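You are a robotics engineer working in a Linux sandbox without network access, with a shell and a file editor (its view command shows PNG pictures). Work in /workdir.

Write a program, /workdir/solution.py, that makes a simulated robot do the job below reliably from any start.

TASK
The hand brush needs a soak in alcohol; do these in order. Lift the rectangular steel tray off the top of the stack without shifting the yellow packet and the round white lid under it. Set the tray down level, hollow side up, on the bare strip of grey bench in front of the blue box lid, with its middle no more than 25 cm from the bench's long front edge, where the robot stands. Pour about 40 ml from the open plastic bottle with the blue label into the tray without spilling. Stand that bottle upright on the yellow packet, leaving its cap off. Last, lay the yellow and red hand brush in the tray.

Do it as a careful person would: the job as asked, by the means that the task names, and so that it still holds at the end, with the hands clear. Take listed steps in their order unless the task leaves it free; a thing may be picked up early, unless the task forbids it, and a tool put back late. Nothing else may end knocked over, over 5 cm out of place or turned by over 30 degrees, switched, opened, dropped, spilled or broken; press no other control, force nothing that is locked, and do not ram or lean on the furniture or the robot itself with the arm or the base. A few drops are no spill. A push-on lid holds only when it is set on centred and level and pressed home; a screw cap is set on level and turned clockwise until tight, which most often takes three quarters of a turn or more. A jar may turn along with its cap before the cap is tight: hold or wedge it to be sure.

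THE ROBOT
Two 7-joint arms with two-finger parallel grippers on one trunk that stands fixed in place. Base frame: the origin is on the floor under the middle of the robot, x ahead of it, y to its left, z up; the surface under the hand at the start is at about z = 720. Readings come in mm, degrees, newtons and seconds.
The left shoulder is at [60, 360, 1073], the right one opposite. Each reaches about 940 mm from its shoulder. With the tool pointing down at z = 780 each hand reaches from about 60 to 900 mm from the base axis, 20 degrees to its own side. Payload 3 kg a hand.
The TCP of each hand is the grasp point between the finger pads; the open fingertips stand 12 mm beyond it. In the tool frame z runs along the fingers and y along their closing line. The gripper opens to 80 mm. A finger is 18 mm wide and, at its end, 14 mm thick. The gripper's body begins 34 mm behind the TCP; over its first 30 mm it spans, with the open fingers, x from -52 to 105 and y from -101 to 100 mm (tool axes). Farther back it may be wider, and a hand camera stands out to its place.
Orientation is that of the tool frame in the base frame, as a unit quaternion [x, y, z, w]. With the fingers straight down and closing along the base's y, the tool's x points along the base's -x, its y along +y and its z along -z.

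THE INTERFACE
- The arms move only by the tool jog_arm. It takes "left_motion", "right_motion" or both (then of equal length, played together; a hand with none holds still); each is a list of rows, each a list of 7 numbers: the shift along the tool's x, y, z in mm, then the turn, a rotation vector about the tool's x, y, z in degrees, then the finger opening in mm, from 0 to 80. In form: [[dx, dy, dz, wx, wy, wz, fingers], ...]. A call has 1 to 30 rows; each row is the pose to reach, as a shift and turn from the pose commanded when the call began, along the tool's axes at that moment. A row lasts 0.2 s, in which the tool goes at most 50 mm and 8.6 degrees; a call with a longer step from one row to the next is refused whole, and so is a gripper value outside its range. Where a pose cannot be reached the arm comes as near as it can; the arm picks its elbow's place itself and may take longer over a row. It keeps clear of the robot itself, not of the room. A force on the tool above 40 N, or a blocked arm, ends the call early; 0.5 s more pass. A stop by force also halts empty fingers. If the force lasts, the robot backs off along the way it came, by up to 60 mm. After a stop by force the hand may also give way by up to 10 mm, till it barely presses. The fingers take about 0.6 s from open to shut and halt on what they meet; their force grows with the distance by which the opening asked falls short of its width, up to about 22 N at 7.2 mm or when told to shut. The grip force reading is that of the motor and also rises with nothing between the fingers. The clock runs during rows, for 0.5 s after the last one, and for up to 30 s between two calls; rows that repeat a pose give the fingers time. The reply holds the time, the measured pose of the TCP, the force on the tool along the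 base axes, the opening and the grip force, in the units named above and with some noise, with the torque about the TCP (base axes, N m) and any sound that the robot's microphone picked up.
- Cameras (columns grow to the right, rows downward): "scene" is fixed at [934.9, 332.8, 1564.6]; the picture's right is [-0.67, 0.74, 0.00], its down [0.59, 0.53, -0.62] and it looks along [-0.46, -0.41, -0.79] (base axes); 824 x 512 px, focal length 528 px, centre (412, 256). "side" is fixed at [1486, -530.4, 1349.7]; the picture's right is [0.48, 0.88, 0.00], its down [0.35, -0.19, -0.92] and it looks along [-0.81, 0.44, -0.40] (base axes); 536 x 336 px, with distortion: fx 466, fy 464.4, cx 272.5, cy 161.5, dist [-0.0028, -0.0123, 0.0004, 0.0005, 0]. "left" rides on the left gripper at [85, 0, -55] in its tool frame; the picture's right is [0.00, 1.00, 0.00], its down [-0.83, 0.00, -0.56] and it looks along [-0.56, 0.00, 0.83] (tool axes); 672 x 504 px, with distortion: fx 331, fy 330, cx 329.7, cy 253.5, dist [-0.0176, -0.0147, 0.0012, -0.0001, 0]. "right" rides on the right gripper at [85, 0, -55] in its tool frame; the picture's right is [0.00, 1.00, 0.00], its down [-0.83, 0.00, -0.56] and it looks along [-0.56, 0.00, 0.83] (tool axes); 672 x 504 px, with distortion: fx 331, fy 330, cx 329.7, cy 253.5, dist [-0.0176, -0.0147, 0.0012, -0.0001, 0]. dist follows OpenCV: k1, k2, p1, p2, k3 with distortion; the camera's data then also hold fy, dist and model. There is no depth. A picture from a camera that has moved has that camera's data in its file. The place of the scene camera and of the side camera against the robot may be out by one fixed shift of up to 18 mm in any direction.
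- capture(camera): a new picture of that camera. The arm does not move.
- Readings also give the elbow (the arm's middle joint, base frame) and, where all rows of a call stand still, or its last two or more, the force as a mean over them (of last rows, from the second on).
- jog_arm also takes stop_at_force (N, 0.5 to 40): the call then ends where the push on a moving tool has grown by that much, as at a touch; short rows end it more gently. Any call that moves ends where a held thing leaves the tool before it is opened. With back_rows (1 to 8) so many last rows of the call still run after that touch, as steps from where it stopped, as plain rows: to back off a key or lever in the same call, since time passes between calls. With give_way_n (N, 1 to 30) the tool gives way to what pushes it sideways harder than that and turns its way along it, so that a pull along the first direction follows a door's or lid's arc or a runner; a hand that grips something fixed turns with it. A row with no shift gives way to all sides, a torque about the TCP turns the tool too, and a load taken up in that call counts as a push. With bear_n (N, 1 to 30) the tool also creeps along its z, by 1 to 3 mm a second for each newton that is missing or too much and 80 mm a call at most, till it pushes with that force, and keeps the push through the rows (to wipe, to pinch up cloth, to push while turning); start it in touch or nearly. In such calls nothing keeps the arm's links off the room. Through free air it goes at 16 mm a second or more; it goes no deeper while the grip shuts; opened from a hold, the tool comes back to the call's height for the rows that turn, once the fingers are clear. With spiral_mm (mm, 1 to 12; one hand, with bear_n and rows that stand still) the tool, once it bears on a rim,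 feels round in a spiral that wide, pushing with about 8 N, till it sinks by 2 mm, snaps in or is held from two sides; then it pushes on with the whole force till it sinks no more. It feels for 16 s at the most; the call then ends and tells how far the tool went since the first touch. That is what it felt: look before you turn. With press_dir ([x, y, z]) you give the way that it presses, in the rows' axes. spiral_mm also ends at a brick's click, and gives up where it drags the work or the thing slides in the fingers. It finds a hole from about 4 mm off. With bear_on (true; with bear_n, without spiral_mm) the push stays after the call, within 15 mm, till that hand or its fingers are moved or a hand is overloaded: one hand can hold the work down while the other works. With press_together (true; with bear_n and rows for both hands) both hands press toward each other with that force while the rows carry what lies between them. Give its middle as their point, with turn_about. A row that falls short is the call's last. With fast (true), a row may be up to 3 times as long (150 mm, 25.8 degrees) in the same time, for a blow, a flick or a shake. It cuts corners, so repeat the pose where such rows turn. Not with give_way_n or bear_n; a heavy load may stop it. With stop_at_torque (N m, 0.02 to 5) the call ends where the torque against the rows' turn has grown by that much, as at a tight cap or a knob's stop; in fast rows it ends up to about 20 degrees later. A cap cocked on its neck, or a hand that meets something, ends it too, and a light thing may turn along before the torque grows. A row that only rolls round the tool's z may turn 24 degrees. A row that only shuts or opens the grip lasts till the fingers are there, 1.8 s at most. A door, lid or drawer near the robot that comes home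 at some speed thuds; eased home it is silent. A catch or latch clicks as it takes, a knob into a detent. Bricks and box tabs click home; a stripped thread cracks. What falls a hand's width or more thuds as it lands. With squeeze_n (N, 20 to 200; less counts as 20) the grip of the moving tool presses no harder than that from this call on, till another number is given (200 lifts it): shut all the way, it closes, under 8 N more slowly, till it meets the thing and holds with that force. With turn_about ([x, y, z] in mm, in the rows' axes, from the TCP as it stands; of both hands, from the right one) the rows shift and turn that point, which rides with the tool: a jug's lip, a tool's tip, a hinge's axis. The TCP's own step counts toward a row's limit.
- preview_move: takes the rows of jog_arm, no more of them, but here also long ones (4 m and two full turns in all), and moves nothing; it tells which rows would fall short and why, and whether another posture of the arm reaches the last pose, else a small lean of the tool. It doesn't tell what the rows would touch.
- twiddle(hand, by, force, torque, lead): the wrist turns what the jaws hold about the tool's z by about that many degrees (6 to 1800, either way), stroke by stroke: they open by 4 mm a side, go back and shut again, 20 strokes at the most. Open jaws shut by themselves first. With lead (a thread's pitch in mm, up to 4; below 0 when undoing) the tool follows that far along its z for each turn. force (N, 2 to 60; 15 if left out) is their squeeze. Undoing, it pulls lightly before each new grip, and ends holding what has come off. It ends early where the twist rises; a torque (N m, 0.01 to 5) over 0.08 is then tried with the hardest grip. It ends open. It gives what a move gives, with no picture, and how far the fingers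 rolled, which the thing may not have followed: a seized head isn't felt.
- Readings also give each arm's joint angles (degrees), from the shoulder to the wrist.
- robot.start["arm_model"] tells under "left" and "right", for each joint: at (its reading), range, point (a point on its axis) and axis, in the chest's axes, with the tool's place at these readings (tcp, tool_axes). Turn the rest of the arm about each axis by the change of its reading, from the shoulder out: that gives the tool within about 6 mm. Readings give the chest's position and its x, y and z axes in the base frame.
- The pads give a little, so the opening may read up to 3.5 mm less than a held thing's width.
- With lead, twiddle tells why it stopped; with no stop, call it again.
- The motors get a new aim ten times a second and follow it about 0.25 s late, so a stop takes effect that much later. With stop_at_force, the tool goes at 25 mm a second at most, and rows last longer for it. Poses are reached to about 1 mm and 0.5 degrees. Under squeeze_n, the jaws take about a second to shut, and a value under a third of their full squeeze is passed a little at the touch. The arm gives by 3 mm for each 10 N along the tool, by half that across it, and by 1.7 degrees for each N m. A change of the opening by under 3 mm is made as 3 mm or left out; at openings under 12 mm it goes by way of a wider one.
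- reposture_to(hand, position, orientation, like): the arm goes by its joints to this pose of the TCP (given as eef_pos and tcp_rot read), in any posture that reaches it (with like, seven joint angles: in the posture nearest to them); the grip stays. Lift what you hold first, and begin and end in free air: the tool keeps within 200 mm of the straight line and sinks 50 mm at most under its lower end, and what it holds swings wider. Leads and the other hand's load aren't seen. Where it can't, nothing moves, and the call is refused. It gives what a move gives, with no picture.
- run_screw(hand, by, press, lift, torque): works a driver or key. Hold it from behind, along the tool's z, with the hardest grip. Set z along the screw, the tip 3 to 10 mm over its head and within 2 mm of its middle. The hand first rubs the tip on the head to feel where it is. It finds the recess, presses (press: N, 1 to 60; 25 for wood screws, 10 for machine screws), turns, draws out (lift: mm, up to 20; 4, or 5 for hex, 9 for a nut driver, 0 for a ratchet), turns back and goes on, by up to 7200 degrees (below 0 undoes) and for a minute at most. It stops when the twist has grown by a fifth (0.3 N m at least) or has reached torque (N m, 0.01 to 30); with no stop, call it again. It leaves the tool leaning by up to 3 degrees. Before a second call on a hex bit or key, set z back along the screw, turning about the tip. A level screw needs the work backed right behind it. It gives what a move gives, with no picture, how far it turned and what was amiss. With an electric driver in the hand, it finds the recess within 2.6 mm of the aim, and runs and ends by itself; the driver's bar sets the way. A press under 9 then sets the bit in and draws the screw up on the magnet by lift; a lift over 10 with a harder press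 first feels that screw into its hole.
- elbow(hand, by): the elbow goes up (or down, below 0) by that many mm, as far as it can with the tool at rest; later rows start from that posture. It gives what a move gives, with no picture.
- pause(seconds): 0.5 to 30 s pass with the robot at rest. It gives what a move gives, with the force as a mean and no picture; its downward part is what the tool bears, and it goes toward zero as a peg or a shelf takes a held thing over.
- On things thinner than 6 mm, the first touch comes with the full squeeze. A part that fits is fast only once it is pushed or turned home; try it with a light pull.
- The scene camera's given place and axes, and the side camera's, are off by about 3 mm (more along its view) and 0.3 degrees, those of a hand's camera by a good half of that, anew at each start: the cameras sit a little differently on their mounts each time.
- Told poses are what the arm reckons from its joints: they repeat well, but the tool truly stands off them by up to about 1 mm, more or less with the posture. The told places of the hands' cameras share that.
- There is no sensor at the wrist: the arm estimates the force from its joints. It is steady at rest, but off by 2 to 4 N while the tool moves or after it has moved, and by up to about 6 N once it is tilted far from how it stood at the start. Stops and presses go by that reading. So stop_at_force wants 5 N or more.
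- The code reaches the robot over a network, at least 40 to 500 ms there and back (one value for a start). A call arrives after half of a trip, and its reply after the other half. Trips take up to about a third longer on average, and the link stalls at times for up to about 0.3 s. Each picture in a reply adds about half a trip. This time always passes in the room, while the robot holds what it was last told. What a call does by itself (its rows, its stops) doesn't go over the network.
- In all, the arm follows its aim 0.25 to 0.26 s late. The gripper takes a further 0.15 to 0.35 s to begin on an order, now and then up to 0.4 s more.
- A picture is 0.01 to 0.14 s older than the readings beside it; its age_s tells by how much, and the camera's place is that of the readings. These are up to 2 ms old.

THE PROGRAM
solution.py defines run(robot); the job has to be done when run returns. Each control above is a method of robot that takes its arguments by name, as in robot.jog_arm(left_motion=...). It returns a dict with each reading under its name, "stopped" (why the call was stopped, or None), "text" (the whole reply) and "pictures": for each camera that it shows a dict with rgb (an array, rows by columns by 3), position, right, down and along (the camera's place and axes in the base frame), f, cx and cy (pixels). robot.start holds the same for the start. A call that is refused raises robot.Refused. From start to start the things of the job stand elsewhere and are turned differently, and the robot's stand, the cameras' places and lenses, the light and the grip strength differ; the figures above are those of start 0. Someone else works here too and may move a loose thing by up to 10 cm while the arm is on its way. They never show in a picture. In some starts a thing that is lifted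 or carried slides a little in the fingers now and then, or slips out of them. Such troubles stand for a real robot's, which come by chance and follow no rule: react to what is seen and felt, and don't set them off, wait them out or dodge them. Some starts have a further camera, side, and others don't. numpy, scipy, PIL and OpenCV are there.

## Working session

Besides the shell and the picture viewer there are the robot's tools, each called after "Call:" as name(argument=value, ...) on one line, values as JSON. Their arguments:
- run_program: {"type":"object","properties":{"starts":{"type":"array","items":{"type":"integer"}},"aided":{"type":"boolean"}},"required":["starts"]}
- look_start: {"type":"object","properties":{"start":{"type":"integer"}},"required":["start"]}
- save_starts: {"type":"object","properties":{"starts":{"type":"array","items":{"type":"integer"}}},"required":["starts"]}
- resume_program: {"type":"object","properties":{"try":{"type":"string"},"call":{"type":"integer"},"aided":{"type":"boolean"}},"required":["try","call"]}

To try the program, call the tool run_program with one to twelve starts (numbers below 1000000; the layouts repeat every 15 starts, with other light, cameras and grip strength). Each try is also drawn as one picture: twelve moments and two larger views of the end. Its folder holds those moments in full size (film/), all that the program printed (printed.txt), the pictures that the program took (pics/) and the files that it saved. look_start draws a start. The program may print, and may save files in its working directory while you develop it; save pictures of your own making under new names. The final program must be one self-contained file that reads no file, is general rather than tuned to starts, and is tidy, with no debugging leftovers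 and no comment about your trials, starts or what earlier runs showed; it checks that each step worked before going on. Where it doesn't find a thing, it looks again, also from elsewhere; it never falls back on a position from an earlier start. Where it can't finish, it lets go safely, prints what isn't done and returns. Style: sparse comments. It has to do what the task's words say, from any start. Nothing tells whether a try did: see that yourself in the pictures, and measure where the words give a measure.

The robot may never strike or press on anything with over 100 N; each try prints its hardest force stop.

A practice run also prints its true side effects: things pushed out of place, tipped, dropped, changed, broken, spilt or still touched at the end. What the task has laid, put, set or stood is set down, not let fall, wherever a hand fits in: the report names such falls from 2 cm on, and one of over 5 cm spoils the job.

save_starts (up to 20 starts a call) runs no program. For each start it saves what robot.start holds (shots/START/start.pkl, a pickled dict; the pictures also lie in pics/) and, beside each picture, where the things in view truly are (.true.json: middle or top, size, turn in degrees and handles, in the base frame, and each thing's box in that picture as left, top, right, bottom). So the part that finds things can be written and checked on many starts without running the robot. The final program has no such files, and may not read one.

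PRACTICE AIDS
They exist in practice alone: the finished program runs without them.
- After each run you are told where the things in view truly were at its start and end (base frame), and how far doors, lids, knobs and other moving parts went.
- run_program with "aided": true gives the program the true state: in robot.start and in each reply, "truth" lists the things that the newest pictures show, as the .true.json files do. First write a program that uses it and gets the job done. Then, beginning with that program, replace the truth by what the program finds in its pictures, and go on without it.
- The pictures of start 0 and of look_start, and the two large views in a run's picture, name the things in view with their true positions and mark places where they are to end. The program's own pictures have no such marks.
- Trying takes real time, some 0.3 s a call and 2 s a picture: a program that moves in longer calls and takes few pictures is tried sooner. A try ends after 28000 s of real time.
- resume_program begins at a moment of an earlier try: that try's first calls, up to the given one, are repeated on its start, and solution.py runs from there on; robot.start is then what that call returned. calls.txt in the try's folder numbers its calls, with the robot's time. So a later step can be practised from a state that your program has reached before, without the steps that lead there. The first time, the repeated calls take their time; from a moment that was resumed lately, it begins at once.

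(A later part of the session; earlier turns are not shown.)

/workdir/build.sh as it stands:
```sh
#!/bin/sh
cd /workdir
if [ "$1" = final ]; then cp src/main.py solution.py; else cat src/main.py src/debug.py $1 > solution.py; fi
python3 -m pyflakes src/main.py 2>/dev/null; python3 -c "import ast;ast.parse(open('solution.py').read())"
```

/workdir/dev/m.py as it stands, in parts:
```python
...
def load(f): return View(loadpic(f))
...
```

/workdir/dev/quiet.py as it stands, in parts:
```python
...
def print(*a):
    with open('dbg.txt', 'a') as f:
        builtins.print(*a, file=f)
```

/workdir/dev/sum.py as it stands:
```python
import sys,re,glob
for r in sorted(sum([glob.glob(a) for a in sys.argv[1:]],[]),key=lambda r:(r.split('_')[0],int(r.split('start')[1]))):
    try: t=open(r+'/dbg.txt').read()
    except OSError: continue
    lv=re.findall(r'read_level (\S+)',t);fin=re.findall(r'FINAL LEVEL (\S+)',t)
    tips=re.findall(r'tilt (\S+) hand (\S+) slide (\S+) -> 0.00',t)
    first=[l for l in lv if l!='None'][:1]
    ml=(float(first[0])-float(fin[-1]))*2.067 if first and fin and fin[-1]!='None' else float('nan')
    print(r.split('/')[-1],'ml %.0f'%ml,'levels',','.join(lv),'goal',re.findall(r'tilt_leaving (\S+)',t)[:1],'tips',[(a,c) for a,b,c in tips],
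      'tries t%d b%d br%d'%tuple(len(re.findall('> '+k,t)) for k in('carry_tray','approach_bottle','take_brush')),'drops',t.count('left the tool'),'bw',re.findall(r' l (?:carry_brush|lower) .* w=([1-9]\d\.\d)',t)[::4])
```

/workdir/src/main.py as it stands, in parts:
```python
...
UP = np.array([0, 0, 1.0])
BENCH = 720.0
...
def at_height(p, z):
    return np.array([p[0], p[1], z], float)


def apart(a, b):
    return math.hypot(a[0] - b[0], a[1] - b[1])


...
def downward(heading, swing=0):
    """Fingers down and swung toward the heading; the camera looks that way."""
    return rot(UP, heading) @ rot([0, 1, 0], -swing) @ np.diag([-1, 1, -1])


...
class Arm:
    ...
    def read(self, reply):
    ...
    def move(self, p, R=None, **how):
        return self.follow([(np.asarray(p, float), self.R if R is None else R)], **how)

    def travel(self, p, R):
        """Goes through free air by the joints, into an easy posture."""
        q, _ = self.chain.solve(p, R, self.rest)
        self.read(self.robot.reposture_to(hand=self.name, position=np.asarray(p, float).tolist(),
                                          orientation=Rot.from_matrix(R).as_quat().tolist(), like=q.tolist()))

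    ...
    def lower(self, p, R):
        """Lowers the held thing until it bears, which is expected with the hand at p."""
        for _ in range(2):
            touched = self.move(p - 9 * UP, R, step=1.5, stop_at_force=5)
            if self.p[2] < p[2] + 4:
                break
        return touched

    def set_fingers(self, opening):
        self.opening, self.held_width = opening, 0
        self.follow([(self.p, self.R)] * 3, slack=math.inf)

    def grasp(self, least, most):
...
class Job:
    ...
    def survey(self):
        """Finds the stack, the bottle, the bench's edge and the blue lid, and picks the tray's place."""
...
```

```bash
cd /workdir; python3 dev/sum.py 'runs/029*'; grep -n "tilt\|drain\|read_level\|slip\|left the" runs/029_start70/dbg.txt | head -60; grep -n "tilt\|drain\|read_level\|slip\|left the" runs/029_start73/dbg.txt | head -60
```

```text
029_start66 ml 38 levels 65.75,46.50,47.50 goal ['85.96'] tips [('85.94', '0.30')] tries t1 b1 br1 drops 0 bw ['29.2']
029_start67 ml 44 levels 79.00,58.00,57.50 goal ['82.75'] tips [('82.80', '-0.32')] tries t1 b1 br1 drops 0 bw ['29.4']
029_start68 ml 39 levels 65.50,45.00,46.50 goal ['86.02'] tips [('86.00', '-2.75')] tries t1 b1 br1 drops 0 bw ['28.8', '28.8']
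029_start69 ml 41 levels 65.75,45.25,46.00 goal ['85.96'] tips [('86.47', '0.02')] tries t1 b1 br2 drops 1 bw ['29.2', '22.4']
029_start70 ml 42 levels 70.75,49.25,50.25 goal ['84.74'] tips [('84.93', '0.19')] tries t3 b1 br1 drops 2 bw ['29.2', '28.0']
029_start71 ml 37 levels 75.50,58.25,57.50 goal ['83.59'] tips [('83.64', '-0.15')] tries t1 b1 br1 drops 0 bw ['29.4']
029_start72 ml 41 levels 78.00,57.25,58.00 goal ['82.99'] tips [('83.18', '0.14')] tries t1 b1 br1 drops 0 bw ['29.4']
029_start73 ml 36 levels 71.25,71.75,55.00,54.00 goal ['84.49'] tips [('84.35', '-0.02')] tries t1 b2 br1 drops 0 bw ['29.2']
029_start74 ml 43 levels 74.25,53.00,53.25 goal ['83.89'] tips [('83.95', '0.10')] tries t1 b1 br1 drops 0 bw ['29.7']
029_start75 ml 43 levels 63.75,42.25,43.00 goal ['86.45'] tips [('86.43', '0.29')] tries t1 b1 br1 drops 0 bw ['29.3']
029_start76 ml 40 levels 68.00,48.50,48.50 goal ['85.41'] tips [('85.29', '-0.04')] tries t1 b1 br1 drops 0 bw ['28.9']
029_start77 ml 43 levels 74.50,52.75,53.50 goal ['83.83'] tips [('84.15', '0.14')] tries t1 b1 br1 drops 0 bw ['28.8', '28.8']
32:31 l carry_tray [448, 214, 780] q=[11, 19, 9, 147, 1, 22, -72] w=0.0 stopped in row 4 (left hand): the held thing left the tool; the commanded pose is now the 
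50:49 l carry_tray [444, 212, 787] q=[10, 17, 9, 148, 0, 23, -71] w=0.0 stopped in row 9 (left hand): the held thing left the tool; the commanded pose is now the 
124:  > read_level 70.75
125:  > tilt_leaving 84.74
129:    tilt -0.05 hand 15.23 slide 0.19 -> 48.74
137:    tilt 48.82 hand 64.09 slide 0.19 -> 64.74
142:    tilt 64.56 hand 79.84 slide 0.19 -> 76.74
146:    tilt 76.82 hand 92.10 slide 0.19 -> 80.24
150:    tilt 79.85 hand 95.13 slide 0.19 -> 82.44
154:    tilt 82.83 hand 98.11 slide 0.19 -> 84.04
158:    tilt 83.90 hand 99.18 slide 0.19 -> 84.59
162:    tilt 84.57 hand 99.85 slide 0.19 -> 84.74
169:  > drain True
170:    tilt 84.93 hand 100.21 slide 0.19 -> 0.00
180:  > read_level 49.25
197:  > read_level 50.25
89:  > read_level 71.25
132:  > read_level 71.75
133:  > tilt_leaving 84.49
137:    tilt 0.05 hand 15.30 slide -0.02 -> 48.49
145:    tilt 48.27 hand 63.52 slide -0.02 -> 64.49
150:    tilt 64.34 hand 79.58 slide -0.02 -> 76.49
154:    tilt 76.54 hand 91.79 slide -0.02 -> 79.99
158:    tilt 80.14 hand 95.38 slide -0.02 -> 82.19
162:    tilt 82.09 hand 97.34 slide -0.02 -> 83.79
166:    tilt 83.98 hand 99.23 slide -0.02 -> 84.34
173:  > drain True
174:    tilt 84.35 hand 99.60 slide -0.02 -> 0.00
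184:  > read_level 55.00
201:  > read_level 54.00
```

View /workdir/runs/029_start69/film.png

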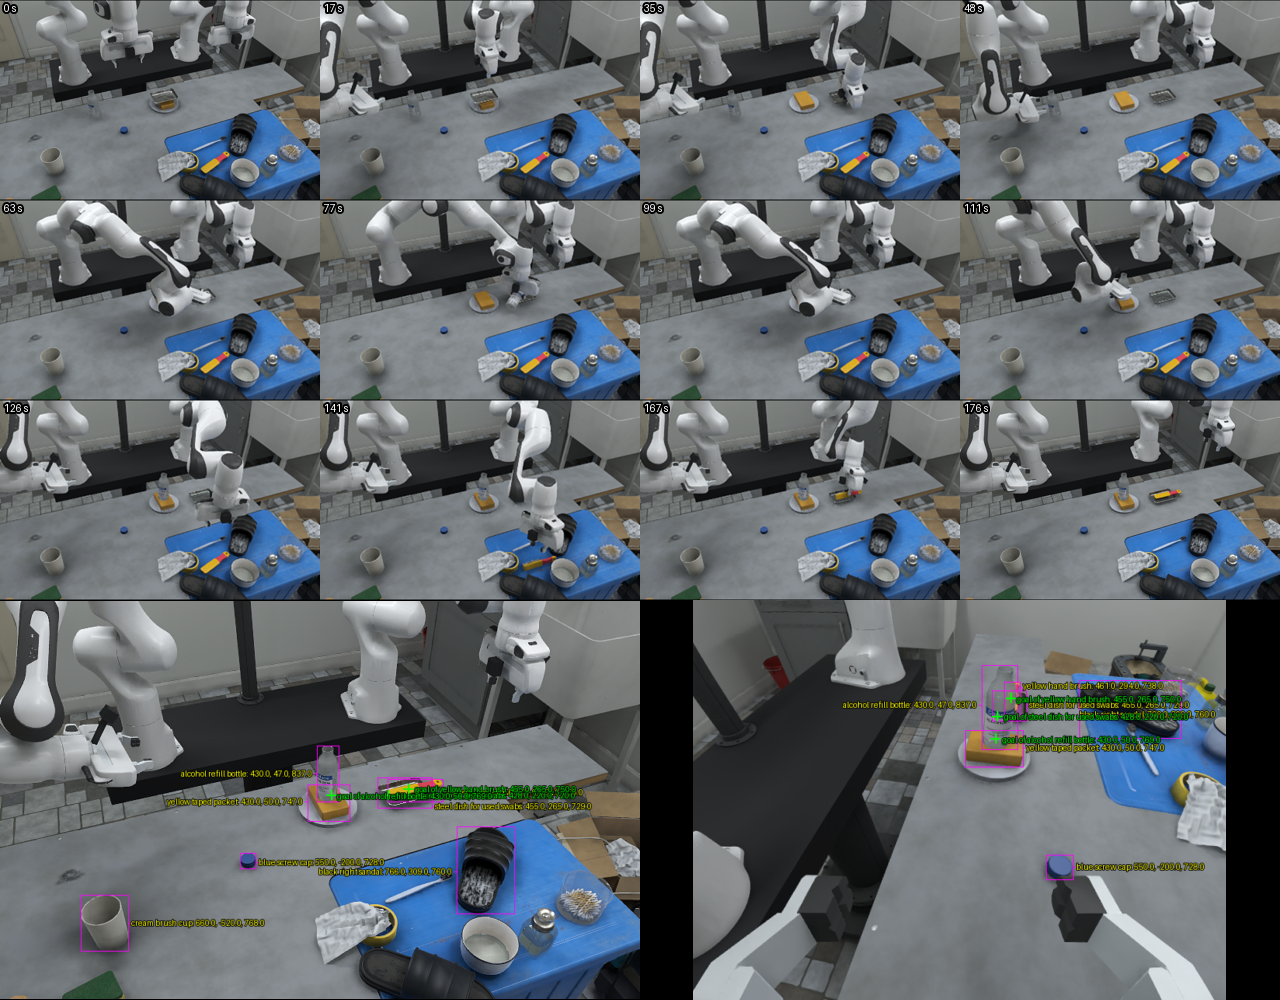

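```bash
cd /workdir; python3 - <<'E'
import re,glob,numpy as np
for r in sorted(glob.glob('runs/02[89]*')):
    t=open(r+'/dbg.txt').read()
    L=[tuple(map(float,m)) for m in re.findall(r'tilt (\S+) hand (\S+) slide (\S+) -> (\S+)',t)]
    err=[b[0]-a[3] for a,b in zip(L,L[1:]) if a[3]>0]
    print(r[-2:], ' '.join('%+.2f'%e for e in err),'| cum',' '.join('%+.2f'%e for e in np.cumsum(err)))
E
grep -n "jog_arm" runs/029_start70/calls.txt | sed -n 48,54p | cut -c1-300
```

```text
54 +0.24 +0.01 -0.09 -0.05 +0.11 +0.22 -0.44 +0.09 | cum +0.24 +0.25 +0.16 +0.11 +0.22 +0.44 +0.00 +0.09
55 -0.32 +0.14 +0.15 -0.33 +0.04 +0.34 -0.21 -0.05 | cum -0.32 -0.18 -0.03 -0.36 -0.32 +0.02 -0.19 -0.24
56 -0.49 +0.37 +0.01 -0.01 -0.05 -0.20 +0.17 | cum -0.49 -0.12 -0.11 -0.12 -0.17 -0.37 -0.20
57 -0.15 +0.04 +0.10 -0.17 -0.11 +0.24 +0.00 | cum -0.15 -0.11 -0.01 -0.18 -0.29 -0.05 -0.05
58 -0.06 +0.02 -0.08 +0.17 -0.23 -0.19 +0.20 | cum -0.06 -0.04 -0.12 +0.05 -0.18 -0.37 -0.17
59 -0.05 -0.08 -0.33 +0.27 +0.23 -0.08 +0.03 | cum -0.05 -0.13 -0.46 -0.19 +0.04 -0.04 -0.01
60 +0.46 -0.34 +0.38 -0.35 +0.07 -0.03 +0.13 | cum +0.46 +0.12 +0.50 +0.15 +0.22 +0.19 +0.32
61 -0.12 -0.11 +0.03 -0.43 +0.34 -0.03 +0.00 | cum -0.12 -0.23 -0.20 -0.63 -0.29 -0.32 -0.32
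62 +0.05 +0.32 -0.28 -0.03 +0.07 +0.01 +0.03 | cum +0.05 +0.37 +0.09 +0.06 +0.13 +0.14 +0.17
63 +0.03 -0.10 +0.16 +0.10 -0.41 +0.46 -0.24 | cum +0.03 -0.07 +0.09 +0.19 -0.22 +0.24 -0.00
64 +0.23 -0.13 -0.11 +0.03 -0.23 +0.23 +0.14 | cum +0.23 +0.10 -0.01 +0.02 -0.21 +0.02 +0.16
65 -0.14 -0.09 -0.14 +0.21 +0.12 +0.06 -0.08 -0.12 | cum -0.14 -0.23 -0.37 -0.16 -0.04 +0.02 -0.06 -0.18
66 +0.19 -0.04 -0.35 +0.31 -0.46 +0.21 +0.13 | cum +0.19 +0.15 -0.20 +0.11 -0.35 -0.14 -0.01
67 -0.12 +0.03 +0.36 -0.27 +0.20 -0.33 +0.20 | cum -0.12 -0.09 +0.27 +0.00 +0.20 -0.13 +0.07
68 -0.23 -0.16 +0.07 -0.20 +0.22 +0.11 +0.13 | cum -0.23 -0.39 -0.32 -0.52 -0.30 -0.19 -0.06
69 +0.13 +0.25 -0.41 +0.13 -0.06 -0.12 -0.05 +0.51 | cum +0.13 +0.38 -0.03 +0.10 +0.04 -0.08 -0.13 +0.38
70 +0.08 -0.18 +0.08 -0.39 +0.39 -0.14 -0.02 +0.19 | cum +0.08 -0.10 -0.02 -0.41 -0.02 -0.16 -0.18 +0.01
71 -0.05 -0.02 -0.01 +0.28 -0.07 -0.08 -0.21 +0.05 | cum -0.05 -0.07 -0.08 +0.20 +0.13 +0.05 -0.16 -0.11
72 +0.08 -0.09 +0.13 -0.19 -0.14 +0.16 -0.13 +0.19 | cum +0.08 -0.01 +0.12 -0.07 -0.21 -0.05 -0.18 +0.01
73 -0.22 -0.15 +0.05 +0.15 -0.10 +0.19 +0.01 | cum -0.22 -0.37 -0.32 -0.17 -0.27 -0.08 -0.07
74 -0.12 +0.10 -0.15 +0.35 -0.31 +0.15 -0.25 +0.06 | cum -0.12 -0.02 -0.17 +0.18 -0.13 +0.02 -0.23 -0.17
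75 -0.09 +0.18 -0.18 +0.06 -0.13 +0.07 -0.02 -0.02 | cum -0.09 +0.09 -0.09 -0.03 -0.16 -0.09 -0.11 -0.13
76 -0.13 +0.17 +0.17 -0.04 -0.19 -0.05 +0.03 | cum -0.13 +0.04 +0.21 +0.17 -0.02 -0.07 -0.04
77 -0.08 +0.16 -0.30 +0.15 -0.15 -0.26 +0.47 | cum -0.08 +0.08 -0.22 -0.07 -0.22 -0.48 -0.01
85:85 129.2 s jog_arm
87:87 132.1 s jog_arm
89:89 134.4 s jog_arm
91:91 136.4 s jog_arm
93:93 138.1 s jog_arm
97:97 150.7 s jog_arm
99:99 152.2 s jog_arm
```

```bash
cd /workdir; cat src/inject_moved.py; ls src dev; python3 - <<'E'
import json,glob
seen={}
for f in sorted(glob.glob('shots/*/pics/*scene*.true.json')):
    s=int(f.split('/')[1])
    if s%15 in seen: continue
    d=json.load(open(f))
    things=d if isinstance(d,list) else d.get('things',d)
    try:
        b=[t for t in things if 'bottle' in t['name'] and 'alcohol' in t['name']][0]
        tr=[t for t in things if 'steel dish for' in t['name']][0]
        seen[s%15]=(tr['middle'][:2],[round(b['middle'][i]-tr['middle'][i]) for i in (0,1)])
    except Exception as e: print(s,e, str(d)[:200]); break
for k in sorted(seen): print(k,seen[k])
E
```

```text
_run0 = run
def run(robot):
    # Sets the tray down off its place, then restores the goal: the same as if someone had moved it.
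    survey, pour = Job.survey, Job.pour
    def survey2(self):
        survey(self)
        self.true_goal = self.goal.copy()
        rng = np.random.default_rng(int(abs(robot.start['left_eef_pos'][0] * 1000)))
        d = 90 * flat(rng.uniform(-10, 110))
        self.goal = self.goal + d
        _say('OFFSET', d)
    def pour2(self):
        self.goal = self.tray = self.true_goal
        self.foot = self.foot + 85 * flat(np.random.default_rng(int(abs(robot.start['left_eef_pos'][1] * 1000))).uniform(0, 360))
        _say('BELIEF', self.foot)
        pour(self)
    Job.survey, Job.pour = survey2, pour2
    _run0(robot)
dev:
aid1.py
appr.py
base.py
brushpics.py
cam.py
colour.py
dose.py
ed.py
enh.py
ex1.py
ex2.py
ex3.py
find.py
fit.py
fit_old.py
ik2.py
kin.py
level.py
lv.py
m.py
mont.py
par.py
quiet.py
slides.py
sum.py
tools.py
walls.py

src:
debug.py
inject_brush.py
inject_moved.py
inject_slip.py
main.py
main_v1.py
main_v2.py
main_v3.py
main_v4.py
0 'middle' {'time_s': 0.0, 'things': [{'name': 'steel dish for used swabs', 'centre': [380.0, 0.0, 771.0], 'size': [130.0, 90.0, 18.0], 'yaw': -90.0, 'tilt': 0, 'foot_top_z': [762.0, 780.0], 'box': [435, 221, 51
```

```bash
cd /workdir; python3 - <<'E'
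import json,glob
seen={}
for f in sorted(glob.glob('shots/*/pics/*scene*.true.json')):
    s=int(f.split('/')[1])
    if s%15 in seen: continue
    things=json.load(open(f))['things']
    b=[t for t in things if 'alcohol' in t['name']]
    tr=[t for t in things if 'steel dish for' in t['name']][0]
    if b: seen[s%15]=(tr['centre'][:2],[round(b[0]['centre'][i]-tr['centre'][i]) for i in (0,1)], b[0]['centre'][:2])
for k in sorted(seen): print(k,seen[k])
for t in json.load(open(sorted(glob.glob('shots/0/pics/*scene*.true.json'))[0]))['things']: print(t['name'],t.get('centre') or t.get('top'),t.get('size'))
E
```

```text
0 ([380.0, 0.0], [-105, -195], [275.0, -195.0])
1 ([430.0, 50.0], [-44, -125], [386.0, -75.0])
2 ([430.0, 50.0], [-37, -304], [393.0, -254.0])
3 ([380.0, 0.0], [103, -346], [483.0, -346.0])
4 ([380.0, 50.0], [40, -282], [420.0, -232.0])
5 ([380.0, 0.0], [22, -351], [402.0, -351.0])
6 ([380.0, 0.0], [-18, -130], [362.0, -130.0])
7 ([380.0, 0.0], [124, -39], [504.0, -39.0])
8 ([430.0, 50.0], [-47, -307], [383.0, -257.0])
9 ([430.0, 50.0], [-43, -356], [387.0, -306.0])
10 ([380.0, 0.0], [89, -382], [469.0, -382.0])
11 ([380.0, 0.0], [-93, -350], [287.0, -350.0])
12 ([380.0, -50.0], [-32, -229], [348.0, -279.0])
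13 ([380.0, 0.0], [-34, -385], [346.0, -385.0])
14 ([380.0, 50.0], [76, -348], [456.0, -298.0])
steel dish for used swabs [380.0, 0.0, 771.0] [130.0, 90.0, 18.0]
bench front [378.0, 170.0, 720.0] [1280.0, 260.0]
alcohol refill bottle [275.0, -195.0, 795.0] [54.0, 53.0, 150.0]
yellow taped packet [380.0, 0.0, 747.0] [75.0, 115.0, 30.0]
yellow hand brush [820.0, 62.0, 732.0] [155.0, 32.0, 24.0]
blue screw cap [500.0, -250.0, 728.0] [35.0, 35.0, 17.0]
black right sandal [716.0, 259.0, 760.0] [270.0, 108.0, 79.0]
cream brush cup [610.0, -570.0, 768.0] [76.0, 74.0, 95.0]
white wipe [775.0, -91.0, 750.0] None
pale blue toothbrush [715.0, 91.0, 727.0] [177.0, 12.0, 15.0]
```

```bash
cd /workdir; cat > src/inject_place.py <<'E'

_run0 = run
_TARGETS = {(275, -195): (125, 20), (386, -75): (130, -410), (393, -254): (125, 20), (483, -346): (-105, -60),
            (420, -232): (-105, -60), (402, -351): (125, -185), (362, -130): (125, -315), (504, -39): (-112, -400),
            (383, -257): (-105, -65), (387, -306): (100, 70), (469, -382): (60, -250), (287, -350): (60, -100),
            (348, -279): (130, -410), (346, -385): (0, -115), (456, -298): (-110, -120)}
def run(robot):
    # Stands the bottle elsewhere first, then does the job from scratch.
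    job = Job(robot)
    job.survey()
    key = min(_TARGETS, key=lambda k: apart(k, job.foot))
    target = at_height(job.stack[:2] + _TARGETS[key], BENCH)
    job.left.travel([514, 272, 1065], downward(0))
    arm, R = job.right, downward(45)
    arm.travel(job.foot + 250 * UP, R)
    arm.move(job.foot + 146 * UP, R, step=15)
    arm.grasp(20, 35)
    arm.move(job.foot + 225 * UP, R, step=12)
    arm.move(target + 225 * UP, R, step=15)
    arm.move(target + 156 * UP, R, step=10)
    arm.lower(target + 146 * UP, R)
    arm.set_fingers(80)
    arm.move(target + 260 * UP, R)
    arm.travel([607, -298, 1080], downward(0))
    print('bottle put at', _TARGETS[key])
    _run0(robot)
E
./build.sh src/inject_place.py
```

```text
(no output)
```

Call:
run_program(starts=[0,2,3,4,5,6,7,9,10,11,12,14])

```text
start 0: the program ran to its end; ended at 181 s after 129 calls; force stops 0; side effects: none; picture: runs/030_start0/film.png
truly, at the start (base frame, mm): steel dish for used swabs middle [380.0, 0.0, 771.0], turned -90.0 degrees; bench front top [378.0, 170.0, 720.0], turned -90.0 degrees; alcohol refill bottle middle [275.0, -195.0, 795.0], turned 88.0 degrees; yellow taped packet middle [380.0, 0.0, 747.0], turned -90.0 degrees; yellow hand brush middle [820.0, 62.0, 732.0], turned -73.0 degrees; blue screw cap middle [500.0, -250.0, 728.0], turned -90.0 degrees; black right sandal middle [716.0, 259.0, 760.0], turned 136.0 degrees; cream brush cup middle [610.0, -570.0, 768.0], turned -90.0 degrees; white wipe middle [775.0, -91.0, 750.0], its own corners [[769.0, -13.0, 747.0], [708.0, -155.0, 721.0], [822.0, -179.0, 720.0], [794.0, -19.0, 744.0]], 58% lying open; pale blue toothbrush middle [715.0, 91.0, 727.0], turned 95.0 degrees
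truly, at the end (base frame, mm): steel dish for used swabs middle [406.0, 215.0, 729.0], turned -90.0 degrees; bench front top [378.0, 170.0, 720.0], turned -90.0 degrees; alcohol refill bottle middle [377.0, -3.0, 837.0], turned 134.0 degrees; yellow taped packet middle [380.0, 0.0, 747.0], turned -90.0 degrees; yellow hand brush middle [406.0, 239.0, 738.0], turned -91.0 degrees; blue screw cap middle [500.0, -250.0, 728.0], turned -90.0 degrees; cream brush cup middle [610.0, -570.0, 768.0], turned -90.0 degrees; black right sandal middle [716.0, 259.0, 760.0], turned 136.0 degrees
truly, parts that move: steel pump dish slides from 0 (shut) to 6 (open) mm: -0 at the start, -0 to -0 on the way, -0 at the end
bottle put at (125, 20)
Poured about 36 ml.
All steps are done.

start 2: the program ran to its end; ended at 198 s after 129 calls; force stops 0; side effects: none; picture: runs/030_start2/film.png
truly, at the start (base frame, mm): steel dish for used swabs middle [430.0, 50.0, 771.0], turned -90.0 degrees; bench front top [428.0, 220.0, 720.0], turned -90.0 degrees; alcohol refill bottle middle [393.0, -254.0, 795.0], turned 8.0 degrees; yellow taped packet middle [430.0, 50.0, 747.0], turned -90.0 degrees; yellow hand brush middle [870.0, 112.0, 732.0], turned -73.0 degrees; blue screw cap middle [550.0, -200.0, 728.0], turned -90.0 degrees; white pail lid middle [430.0, 50.0, 726.0], turned -90.0 degrees; cream brush cup middle [660.0, -520.0, 768.0], turned -90.0 degrees; white wipe middle [825.0, -41.0, 750.0], its own corners [[820.0, 37.0, 747.0], [758.0, -105.0, 721.0], [872.0, -129.0, 720.0], [844.0, 31.0, 744.0]], 58% lying open
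truly, at the end (base frame, mm): steel dish for used swabs middle [455.0, 261.0, 729.0], turned -90.0 degrees; bench front top [428.0, 220.0, 720.0], turned -90.0 degrees; alcohol refill bottle middle [427.0, 45.0, 837.0], turned 55.0 degrees; yellow taped packet middle [430.0, 50.0, 747.0], turned -90.0 degrees; yellow hand brush middle [453.0, 285.0, 738.0], turned -91.0 degrees; blue screw cap middle [550.0, -200.0, 728.0], turned -90.0 degrees; cream brush cup middle [660.0, -520.0, 768.0], turned -90.0 degrees; black right sandal middle [766.0, 309.0, 760.0], turned 136.0 degrees
truly, parts that move: steel pump dish slides from 0 (shut) to 6 (open) mm: -0 at the start, -0 to -0 on the way, -0 at the end
bottle put at (125, 20)
Poured about 37 ml.
All steps are done.

start 3: the program ran to its end; ended at 191 s after 131 calls; force stops 0; side effects: none; picture: runs/030_start3/film.png
truly, at the start (base frame, mm): steel dish for used swabs middle [380.0, 0.0, 771.0], turned -90.0 degrees; bench front top [378.0, 170.0, 720.0], turned -90.0 degrees; alcohol refill bottle middle [483.0, -346.0, 795.0], turned -1.0 degrees; yellow taped packet middle [380.0, 0.0, 747.0], turned -90.0 degrees; yellow hand brush middle [820.0, 62.0, 732.0], turned -73.0 degrees; blue screw cap middle [500.0, -250.0, 728.0], turned -90.0 degrees; black right sandal middle [716.0, 260.0, 760.0], turned 136.0 degrees; pale blue toothbrush middle [715.0, 91.0, 727.0], turned 95.0 degrees; cream brush cup middle [610.0, -570.0, 768.0], turned -90.0 degrees; white pail lid middle [380.0, 0.0, 726.0], turned -90.0 degrees; white wipe middle [775.0, -91.0, 750.0], its own corners [[770.0, -13.0, 747.0], [708.0, -155.0, 721.0], [822.0, -179.0, 720.0], [794.0, -19.0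, 744.0]], 58% lying open; yellow tape roll middle [780.0, -48.0, 735.0], turned -50.0 degrees
truly, at the end (base frame, mm): steel dish for used swabs middle [405.0, 215.0, 729.0], turned -90.0 degrees; bench front top [378.0, 170.0, 720.0], turned -90.0 degrees; alcohol refill bottle middle [379.0, -4.0, 837.0], turned 0.0 degrees; yellow taped packet middle [380.0, 0.0, 747.0], turned -90.0 degrees; yellow hand brush middle [404.0, 236.0, 738.0], turned -90.0 degrees; blue screw cap middle [500.0, -250.0, 728.0], turned -90.0 degrees; cream brush cup middle [610.0, -570.0, 768.0], turned -90.0 degrees; black right sandal middle [716.0, 260.0, 760.0], turned 136.0 degrees
truly, parts that move: steel pump dish slides from 0 (shut) to 6 (open) mm: -0 at the start, -0 to -0 on the way, -0 at the end
bottle put at (-105, -60)
Poured about 36 ml.
All steps are done.

start 4: the program crashed; ended at 27 s after 13 calls; force stops 0; side effects: none; picture: runs/030_start4/film.png
truly, at the start (base frame, mm): steel dish for used swabs middle [380.0, 50.0, 771.0], turned -90.0 degrees; bench front top [378.0, 220.0, 720.0], turned -90.0 degrees; alcohol refill bottle middle [420.0, -232.0, 795.0], turned 78.0 degrees; yellow taped packet middle [380.0, 50.0, 747.0], turned -90.0 degrees; yellow hand brush middle [820.0, 112.0, 732.0], turned -73.0 degrees; white wipe middle [775.0, -41.0, 750.0], its own corners [[770.0, 37.0, 747.0], [708.0, -105.0, 721.0], [822.0, -129.0, 720.0], [794.0, 31.0, 744.0]], 58% lying open; blue screw cap middle [500.0, -200.0, 728.0], turned -90.0 degrees; yellow tape roll middle [780.0, 2.0, 735.0], turned -50.0 degrees; black right sandal middle [716.0, 309.0, 760.0], turned 136.0 degrees; pale blue toothbrush middle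 [715.0, 141.0, 727.0], turned 95.0 degrees; steel pump dish middle [930.0, 292.0, 815.0], slid to -0.0 (shut 0.0, open 6.0); steel pump collar middle [930.0, 292.0, 768.0], turned -81.0 degrees; cream brush cup middle [610.0, -520.0, 768.0], turned -90.0 degrees
truly, at the end (base frame, mm): steel dish for used swabs middle [380.0, 50.0, 771.0], turned -90.0 degrees; bench front top [378.0, 220.0, 720.0], turned -90.0 degrees; alcohol refill bottle middle [419.0, -232.0, 795.0], turned 77.0 degrees; yellow taped packet middle [380.0, 50.0, 747.0], turned -90.0 degrees; yellow hand brush middle [820.0, 112.0, 732.0], turned -73.0 degrees; blue screw cap middle [500.0, -200.0, 728.0], turned -90.0 degrees; white pail lid middle [380.0, 50.0, 726.0], turned -90.0 degrees; cream brush cup middle [610.0, -520.0, 768.0], turned -90.0 degrees; black right sandal middle [716.0, 309.0, 760.0], turned 136.0 degrees; pale blue toothbrush middle [715.0, 141.0, 727.0], turned 95.0 degrees; white wipe middle [775.0, -41.0, 750.0], its own corners [[770.0, 37.0, 747.0], [708.0, -105.0, 721.0], [822.0, -129.0, 720.0], [794.0, 31.0, 744.0]], 58% lying open
truly, parts that move: steel pump dish slides from 0 (shut) to 6 (open) mm: -0 at the start, -0 to -0 on the way, -0 at the end
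Traceback (most recent call last):
  File "solution.py", line 1214, in run
    arm.move(job.foot + 225 * UP, R, step=12)
    ~~~~~~~~^^^^^^^^^^^^^^^^^^^^^^^^^^^^^^^^^
  File "solution.py", line 493, in move
    return self.follow([(np.asarray(p, float), self.R if R is None else R)], **how)
           ~~~~~~~~~~~^^^^^^^^^^^^^^^^^^^^^^^^^^^^^^^^^^^^^^^^^^^^^^^^^^^^^^^^^^^^^
  File "solution.py", line 485, in follow
    self.read(self.robot.jog_arm(**{self.name + '_motion': rows}, **guard))
    ~~~~~~~~~^^^^^^^^^^^^^^^^^^^^^^^^^^^^^^^^^^^^^^^^^^^^^^^^^^^^^^^^^^^^^^
  File "solution.py", line 1156, in _read2
    _read(self, reply)
    ~~~~~^^^^^^^^^^^^^
  File "solution.py", line 448, in read
    raise Dropped(f'a thing slipped out of the {self.name} hand')
<run_path>.Dropped: a thing slipped out of the right hand

start 5: the program ran to its end; ended at 212 s after 144 calls; force stops 1, the hardest at 40 N; side effects: none; picture: runs/030_start5/film.png
truly, at the start (base frame, mm): steel dish for used swabs middle [380.0, 0.0, 771.0], turned -90.0 degrees; bench front top [378.0, 170.0, 720.0], turned -90.0 degrees; alcohol refill bottle middle [402.0, -351.0, 795.0], turned 105.0 degrees; yellow taped packet middle [380.0, 0.0, 747.0], turned -90.0 degrees; yellow hand brush middle [820.0, 62.0, 732.0], turned -73.0 degrees; blue screw cap middle [500.0, -250.0, 728.0], turned -90.0 degrees; black right sandal middle [716.0, 260.0, 760.0], turned 136.0 degrees; pale blue toothbrush middle [715.0, 91.0, 727.0], turned 95.0 degrees; white wipe middle [775.0, -91.0, 750.0], its own corners [[770.0, -13.0, 747.0], [708.0, -155.0, 721.0], [822.0, -179.0, 720.0], [794.0, -19.0, 744.0]], 58% lying open; cream brush cup middle [610.0, -570.0, 768.0], turned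 -90.0 degrees; white pail lid middle [380.0, 0.0, 726.0], turned -90.0 degrees; yellow tape roll middle [780.0, -48.0, 735.0], turned -50.0 degrees; steel pump dish middle [930.0, 242.0, 815.0], slid to -0.0 (shut 0.0, open 6.0); steel pump collar middle [930.0, 242.0, 768.0], turned -81.0 degrees; sponge middle [750.0, -610.0, 736.0]
truly, at the end (base frame, mm): steel dish for used swabs middle [404.0, 215.0, 729.0], turned -90.0 degrees; bench front top [378.0, 170.0, 720.0], turned -90.0 degrees; alcohol refill bottle middle [382.0, -5.0, 837.0], turned 144.0 degrees; yellow taped packet middle [380.0, 0.0, 747.0], turned -90.0 degrees; yellow hand brush middle [402.0, 245.0, 738.0], turned -93.0 degrees; blue screw cap middle [500.0, -250.0, 728.0], turned -90.0 degrees; cream brush cup middle [610.0, -570.0, 768.0], turned -90.0 degrees; black right sandal middle [716.0, 260.0, 760.0], turned 136.0 degrees
truly, parts that move: steel pump dish slides from 0 (shut) to 6 (open) mm: -0 at the start, -0 to -0 on the way, -0 at the end
bottle put at (125, -185)
Poured about 45 ml.
All steps are done.

start 6: the program ran to its end; ended at 184 s after 129 calls; force stops 0; side effects: none; picture: runs/030_start6/film.png
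truly, at the start (base frame, mm): steel dish for used swabs middle [380.0, 0.0, 771.0], turned -90.0 degrees; bench front top [378.0, 170.0, 720.0], turned -90.0 degrees; alcohol refill bottle middle [362.0, -130.0, 795.0], turned 14.0 degrees; yellow taped packet middle [380.0, 0.0, 747.0], turned -90.0 degrees; yellow hand brush middle [820.0, 62.0, 732.0], turned -73.0 degrees; blue screw cap middle [500.0, -250.0, 728.0], turned -90.0 degrees; black right sandal middle [716.0, 259.0, 760.0], turned 136.0 degrees; white pail lid middle [380.0, 0.0, 726.0], turned -90.0 degrees; white wipe middle [775.0, -91.0, 750.0], its own corners [[769.0, -13.0, 747.0], [708.0, -155.0, 721.0], [822.0, -179.0, 720.0], [794.0, -19.0, 744.0]], 58% lying open; pale blue toothbrush middle [715.0, 91.0, 727.0], turned 95.0 degrees
truly, at the end (base frame, mm): steel dish for used swabs middle [408.0, 215.0, 729.0], turned -90.0 degrees; bench front top [378.0, 170.0, 720.0], turned -90.0 degrees; alcohol refill bottle middle [377.0, -5.0, 837.0], turned 60.0 degrees; yellow taped packet middle [380.0, 0.0, 747.0], turned -90.0 degrees; yellow hand brush middle [408.0, 238.0, 738.0], turned -90.0 degrees; blue screw cap middle [500.0, -250.0, 728.0], turned -90.0 degrees; cream brush cup middle [610.0, -570.0, 768.0], turned -90.0 degrees; black right sandal middle [716.0, 259.0, 760.0], turned 136.0 degrees
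truly, parts that move: steel pump dish slides from 0 (shut) to 6 (open) mm: -0 at the start, -0 to -0 on the way, -0 at the end
bottle put at (125, -315)
Poured about 36 ml.
All steps are done.

start 7: the program crashed; ended at 30 s after 14 calls; force stops 0; side effects: alcohol bottle is still touched; picture: runs/030_start7/film.png
truly, at the start (base frame, mm): steel dish for used swabs middle [380.0, 0.0, 771.0], turned -90.0 degrees; bench front top [378.0, 170.0, 720.0], turned -90.0 degrees; alcohol refill bottle middle [504.0, -39.0, 795.0], turned -101.0 degrees; yellow taped packet middle [380.0, 0.0, 747.0], turned -90.0 degrees; yellow hand brush middle [820.0, 62.0, 732.0], turned -73.0 degrees; blue screw cap middle [500.0, -250.0, 728.0], turned -90.0 degrees; black right sandal middle [716.0, 259.0, 760.0], turned 136.0 degrees; white wipe middle [775.0, -91.0, 750.0], its own corners [[769.0, -13.0, 747.0], [708.0, -155.0, 721.0], [822.0, -179.0, 720.0], [794.0, -19.0, 744.0]], 58% lying open; pale blue toothbrush middle [715.0, 91.0, 727.0], turned 95.0 degrees; white pail lid middle [380.0, 0.0, 726.0], turned -90.0 degrees; yellow tape roll middle [780.0, -48.0, 735.0], turned -50.0 degrees; cream brush cup middle [610.0, -570.0, 768.0], turned -90.0 degrees
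truly, at the end (base frame, mm): steel dish for used swabs middle [380.0, 0.0, 771.0], turned -90.0 degrees; bench front top [378.0, 170.0, 720.0], turned -90.0 degrees; alcohol refill bottle middle [300.0, -351.0, 876.0], turned -102.0 degrees; yellow taped packet middle [380.0, 0.0, 747.0], turned -90.0 degrees; yellow hand brush middle [820.0, 62.0, 732.0], turned -73.0 degrees; blue screw cap middle [500.0, -250.0, 728.0], turned -90.0 degrees; black right sandal middle [716.0, 259.0, 760.0], turned 136.0 degrees; white pail lid middle [380.0, 0.0, 726.0], turned -90.0 degrees; cream brush cup middle [610.0, -570.0, 768.0], turned -90.0 degrees; pale blue toothbrush middle [715.0, 91.0, 727.0], turned 95.0 degrees
Traceback (most recent call last):
  File "solution.py", line 1215, in run
    arm.move(target + 225 * UP, R, step=15)
    ~~~~~~~~^^^^^^^^^^^^^^^^^^^^^^^^^^^^^^^
  File "solution.py", line 493, in move
    return self.follow([(np.asarray(p, float), self.R if R is None else R)], **how)
           ~~~~~~~~~~~^^^^^^^^^^^^^^^^^^^^^^^^^^^^^^^^^^^^^^^^^^^^^^^^^^^^^^^^^^^^^
  File "solution.py", line 489, in follow
    raise Failed(f'the {self.name} arm fell short: {self.stopped or "out of reach"}')
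<run_path>.Failed: the right arm fell short: out of reach

start 9: the program ran to its end; ended at 294 s after 224 calls; force stops 0; side effects: none; picture: runs/030_start9/film.png
truly, at the start (base frame, mm): steel dish for used swabs middle [430.0, 50.0, 771.0], turned -90.0 degrees; bench front top [428.0, 220.0, 720.0], turned -90.0 degrees; alcohol refill bottle middle [387.0, -306.0, 795.0], turned 5.0 degrees; yellow taped packet middle [430.0, 50.0, 747.0], turned -90.0 degrees; yellow hand brush middle [870.0, 112.0, 732.0], turned -73.0 degrees; blue screw cap middle [550.0, -200.0, 728.0], turned -90.0 degrees; black right sandal middle [766.0, 309.0, 760.0], turned 136.0 degrees; pale blue toothbrush middle [765.0, 141.0, 727.0], turned 95.0 degrees; white pail lid middle [430.0, 50.0, 726.0], turned -90.0 degrees
truly, at the end (base frame, mm): steel dish for used swabs middle [454.0, 265.0, 729.0], turned -90.0 degrees; bench front top [428.0, 220.0, 720.0], turned -90.0 degrees; alcohol refill bottle middle [429.0, 49.0, 837.0], turned 38.0 degrees; yellow taped packet middle [430.0, 50.0, 747.0], turned -90.0 degrees; yellow hand brush middle [456.0, 291.0, 738.0], turned -88.0 degrees; blue screw cap middle [550.0, -200.0, 728.0], turned -90.0 degrees; cream brush cup middle [660.0, -520.0, 768.0], turned -90.0 degrees; black right sandal middle [766.0, 309.0, 760.0], turned 136.0 degrees
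truly, parts that move: steel pump dish slides from 0 (shut) to 6 (open) mm: -0 at the start, -0 to -0 on the way, -0 at the end
bottle put at (100, 70)
Poured about 39 ml.
All steps are done.

start 10: the program ran to its end; ended at 194 s after 130 calls; force stops 0; side effects: none; picture: runs/030_start10/film.png
truly, at the start (base frame, mm): steel dish for used swabs middle [380.0, 0.0, 771.0], turned -90.0 degrees; bench front top [378.0, 170.0, 720.0], turned -90.0 degrees; alcohol refill bottle middle [469.0, -382.0, 795.0], turned -85.0 degrees; yellow taped packet middle [380.0, 0.0, 747.0], turned -90.0 degrees; yellow hand brush middle [820.0, 62.0, 732.0], turned -73.0 degrees; black right sandal middle [716.0, 260.0, 760.0], turned 136.0 degrees; blue screw cap middle [500.0, -250.0, 728.0], turned -90.0 degrees; pale blue toothbrush middle [715.0, 91.0, 727.0], turned 95.0 degrees; white pail lid middle [380.0, 0.0, 726.0], turned -90.0 degrees; steel pump dish middle [930.0, 242.0, 815.0], slid to -0.0 (shut 0.0, open 6.0); steel pump collar middle [930.0, 242.0, 768.0], turned -81.0 degrees; cotton swab middle [868.0, 389.0, 747.0], turned -74.0 degrees; cotton swab middle [867.0, 384.0, 741.0], turned -66.0 degrees
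truly, at the end (base frame, mm): steel dish for used swabs middle [408.0, 213.0, 729.0], turned -90.0 degrees; bench front top [378.0, 170.0, 720.0], turned -90.0 degrees; alcohol refill bottle middle [378.0, -3.0, 837.0], turned -57.0 degrees; yellow taped packet middle [380.0, 0.0, 747.0], turned -90.0 degrees; yellow hand brush middle [406.0, 237.0, 738.0], turned -90.0 degrees; blue screw cap middle [500.0, -250.0, 728.0], turned -90.0 degrees; cream brush cup middle [610.0, -570.0, 768.0], turned -90.0 degrees; black right sandal middle [716.0, 260.0, 760.0], turned 136.0 degrees
truly, parts that move: steel pump dish slides from 0 (shut) to 6 (open) mm: -0 at the start, -0 to -0 on the way, -0 at the end
bottle put at (60, -250)
Poured about 39 ml.
All steps are done.

start 11: the program crashed; ended at 22 s after 11 calls; force stops 0; side effects: none; picture: runs/030_start11/film.png
truly, at the start (base frame, mm): steel dish for used swabs middle [380.0, 0.0, 771.0], turned -90.0 degrees; bench front top [378.0, 170.0, 720.0], turned -90.0 degrees; alcohol refill bottle middle [287.0, -350.0, 795.0], turned 156.0 degrees; yellow taped packet middle [380.0, 0.0, 747.0], turned -90.0 degrees; yellow hand brush middle [820.0, 62.0, 732.0], turned -73.0 degrees; blue screw cap middle [500.0, -250.0, 728.0], turned -90.0 degrees; black right sandal middle [716.0, 259.0, 760.0], turned 136.0 degrees; white pail lid middle [380.0, 0.0, 726.0], turned -90.0 degrees; pale blue toothbrush middle [715.0, 91.0, 727.0], turned 95.0 degrees; white wipe middle [775.0, -91.0, 750.0], its own corners [[769.0, -13.0, 747.0], [708.0, -155.0, 721.0], [822.0, -179.0, 720.0], [794.0, -19.0, 744.0]], 58% lying open
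truly, at the end (base frame, mm): steel dish for used swabs middle [380.0, 0.0, 771.0], turned -90.0 degrees; bench front top [378.0, 170.0, 720.0], turned -90.0 degrees; alcohol refill bottle middle [287.0, -350.0, 795.0], turned 156.0 degrees; yellow taped packet middle [380.0, 0.0, 747.0], turned -90.0 degrees; yellow hand brush middle [820.0, 62.0, 732.0], turned -73.0 degrees; blue screw cap middle [500.0, -250.0, 728.0], turned -90.0 degrees; black right sandal middle [716.0, 259.0, 760.0], turned 136.0 degrees; pale blue toothbrush middle [715.0, 91.0, 727.0], turned 95.0 degrees; white pail lid middle [380.0, 0.0, 726.0], turned -90.0 degrees; cream brush cup middle [610.0, -570.0, 768.0], turned -90.0 degrees
Traceback (most recent call last):
  File "solution.py", line 1212, in run
    arm.move(job.foot + 146 * UP, R, step=15)
    ~~~~~~~~^^^^^^^^^^^^^^^^^^^^^^^^^^^^^^^^^
  File "solution.py", line 493, in move
    return self.follow([(np.asarray(p, float), self.R if R is None else R)], **how)
           ~~~~~~~~~~~^^^^^^^^^^^^^^^^^^^^^^^^^^^^^^^^^^^^^^^^^^^^^^^^^^^^^^^^^^^^^
  File "solution.py", line 489, in follow
    raise Failed(f'the {self.name} arm fell short: {self.stopped or "out of reach"}')
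<run_path>.Failed: the right arm fell short: out of reach

start 12: the program ran to its end; ended at 231 s after 129 calls; force stops 0; side effects: none; picture: runs/030_start12/film.png
truly, at the start (base frame, mm): steel dish for used swabs middle [380.0, -50.0, 771.0], turned -90.0 degrees; bench front top [378.0, 120.0, 720.0], turned -90.0 degrees; alcohol refill bottle middle [348.0, -279.0, 795.0], turned 98.0 degrees; yellow taped packet middle [380.0, -50.0, 747.0], turned -90.0 degrees; yellow hand brush middle [820.0, 12.0, 732.0], turned -73.0 degrees; blue screw cap middle [500.0, -300.0, 728.0], turned -90.0 degrees; black right sandal middle [716.0, 209.0, 760.0], turned 136.0 degrees; pale blue toothbrush middle [715.0, 41.0, 727.0], turned 95.0 degrees; white wipe middle [775.0, -141.0, 750.0], its own corners [[769.0, -63.0, 747.0], [708.0, -205.0, 721.0], [821.0, -229.0, 720.0], [794.0, -69.0, 744.0]], 58% lying open; steel pump dish middle [930.0, 192.0, 815.0], slid to -0.0 (shut 0.0, open 6.0); white pail lid middle [380.0, -50.0, 726.0], turned -90.0 degrees; steel pump collar middle [930.0, 192.0, 768.0], turned -81.0 degrees; yellow tape roll middle [780.0, -98.0, 735.0], turned -50.0 degrees; cream brush cup middle [610.0, -620.0, 768.0], turned -90.0 degrees; white bowl middle [918.0, 80.0, 750.0], turned -90.0 degrees; glass pump bottle middle [930.0, 192.0, 760.0], turned -81.0 degrees
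truly, at the end (base frame, mm): steel dish for used swabs middle [406.0, 163.0, 729.0], turned -90.0 degrees; bench front top [378.0, 120.0, 720.0], turned -90.0 degrees; alcohol refill bottle middle [379.0, -52.0, 837.0], turned 145.0 degrees; yellow taped packet middle [380.0, -50.0, 747.0], turned -90.0 degrees; yellow hand brush middle [404.0, 185.0, 738.0], turned -91.0 degrees; blue screw cap middle [500.0, -300.0, 728.0], turned -90.0 degrees; cream brush cup middle [610.0, -620.0, 768.0], turned -90.0 degrees; white pail lid middle [380.0, -50.0, 726.0], turned -90.0 degrees
truly, parts that move: steel pump dish slides from 0 (shut) to 6 (open) mm: -0 at the start, -0 to -0 on the way, -0 at the end
bottle put at (130, -410)
Poured about 38 ml.
All steps are done.

start 14: the program ran to its end; ended at 212 s after 130 calls; force stops 0; side effects: none; picture: runs/030_start14/film.png
truly, at the start (base frame, mm): steel dish for used swabs middle [380.0, 50.0, 771.0], turned -90.0 degrees; bench front top [378.0, 220.0, 720.0], turned -90.0 degrees; alcohol refill bottle middle [456.0, -298.0, 795.0], turned 76.0 degrees; yellow taped packet middle [380.0, 50.0, 747.0], turned -90.0 degrees; yellow hand brush middle [820.0, 112.0, 732.0], turned -73.0 degrees; white wipe middle [775.0, -41.0, 750.0], its own corners [[770.0, 37.0, 747.0], [708.0, -105.0, 721.0], [822.0, -129.0, 720.0], [794.0, 31.0, 744.0]], 58% lying open; blue screw cap middle [500.0, -200.0, 728.0], turned -90.0 degrees; yellow tape roll middle [780.0, 2.0, 735.0], turned -50.0 degrees; black right sandal middle [716.0, 310.0, 760.0], turned 136.0 degrees
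truly, at the end (base frame, mm): steel dish for used swabs middle [405.0, 263.0, 729.0], turned -90.0 degrees; bench front top [378.0, 220.0, 720.0], turned -90.0 degrees; alcohol refill bottle middle [381.0, 45.0, 837.0], turned 83.0 degrees; yellow taped packet middle [380.0, 50.0, 747.0], turned -90.0 degrees; yellow hand brush middle [404.0, 287.0, 738.0], turned -92.0 degrees; blue screw cap middle [500.0, -200.0, 728.0], turned -90.0 degrees; cream brush cup middle [610.0, -520.0, 768.0], turned -90.0 degrees; black right sandal middle [716.0, 310.0, 760.0], turned 136.0 degrees
truly, parts that move: steel pump dish slides from 0 (shut) to 6 (open) mm: -0 at the start, -0 to -0 on the way, -0 at the end
bottle put at (-110, -120)
Poured about 35 ml.
All steps are done.
```

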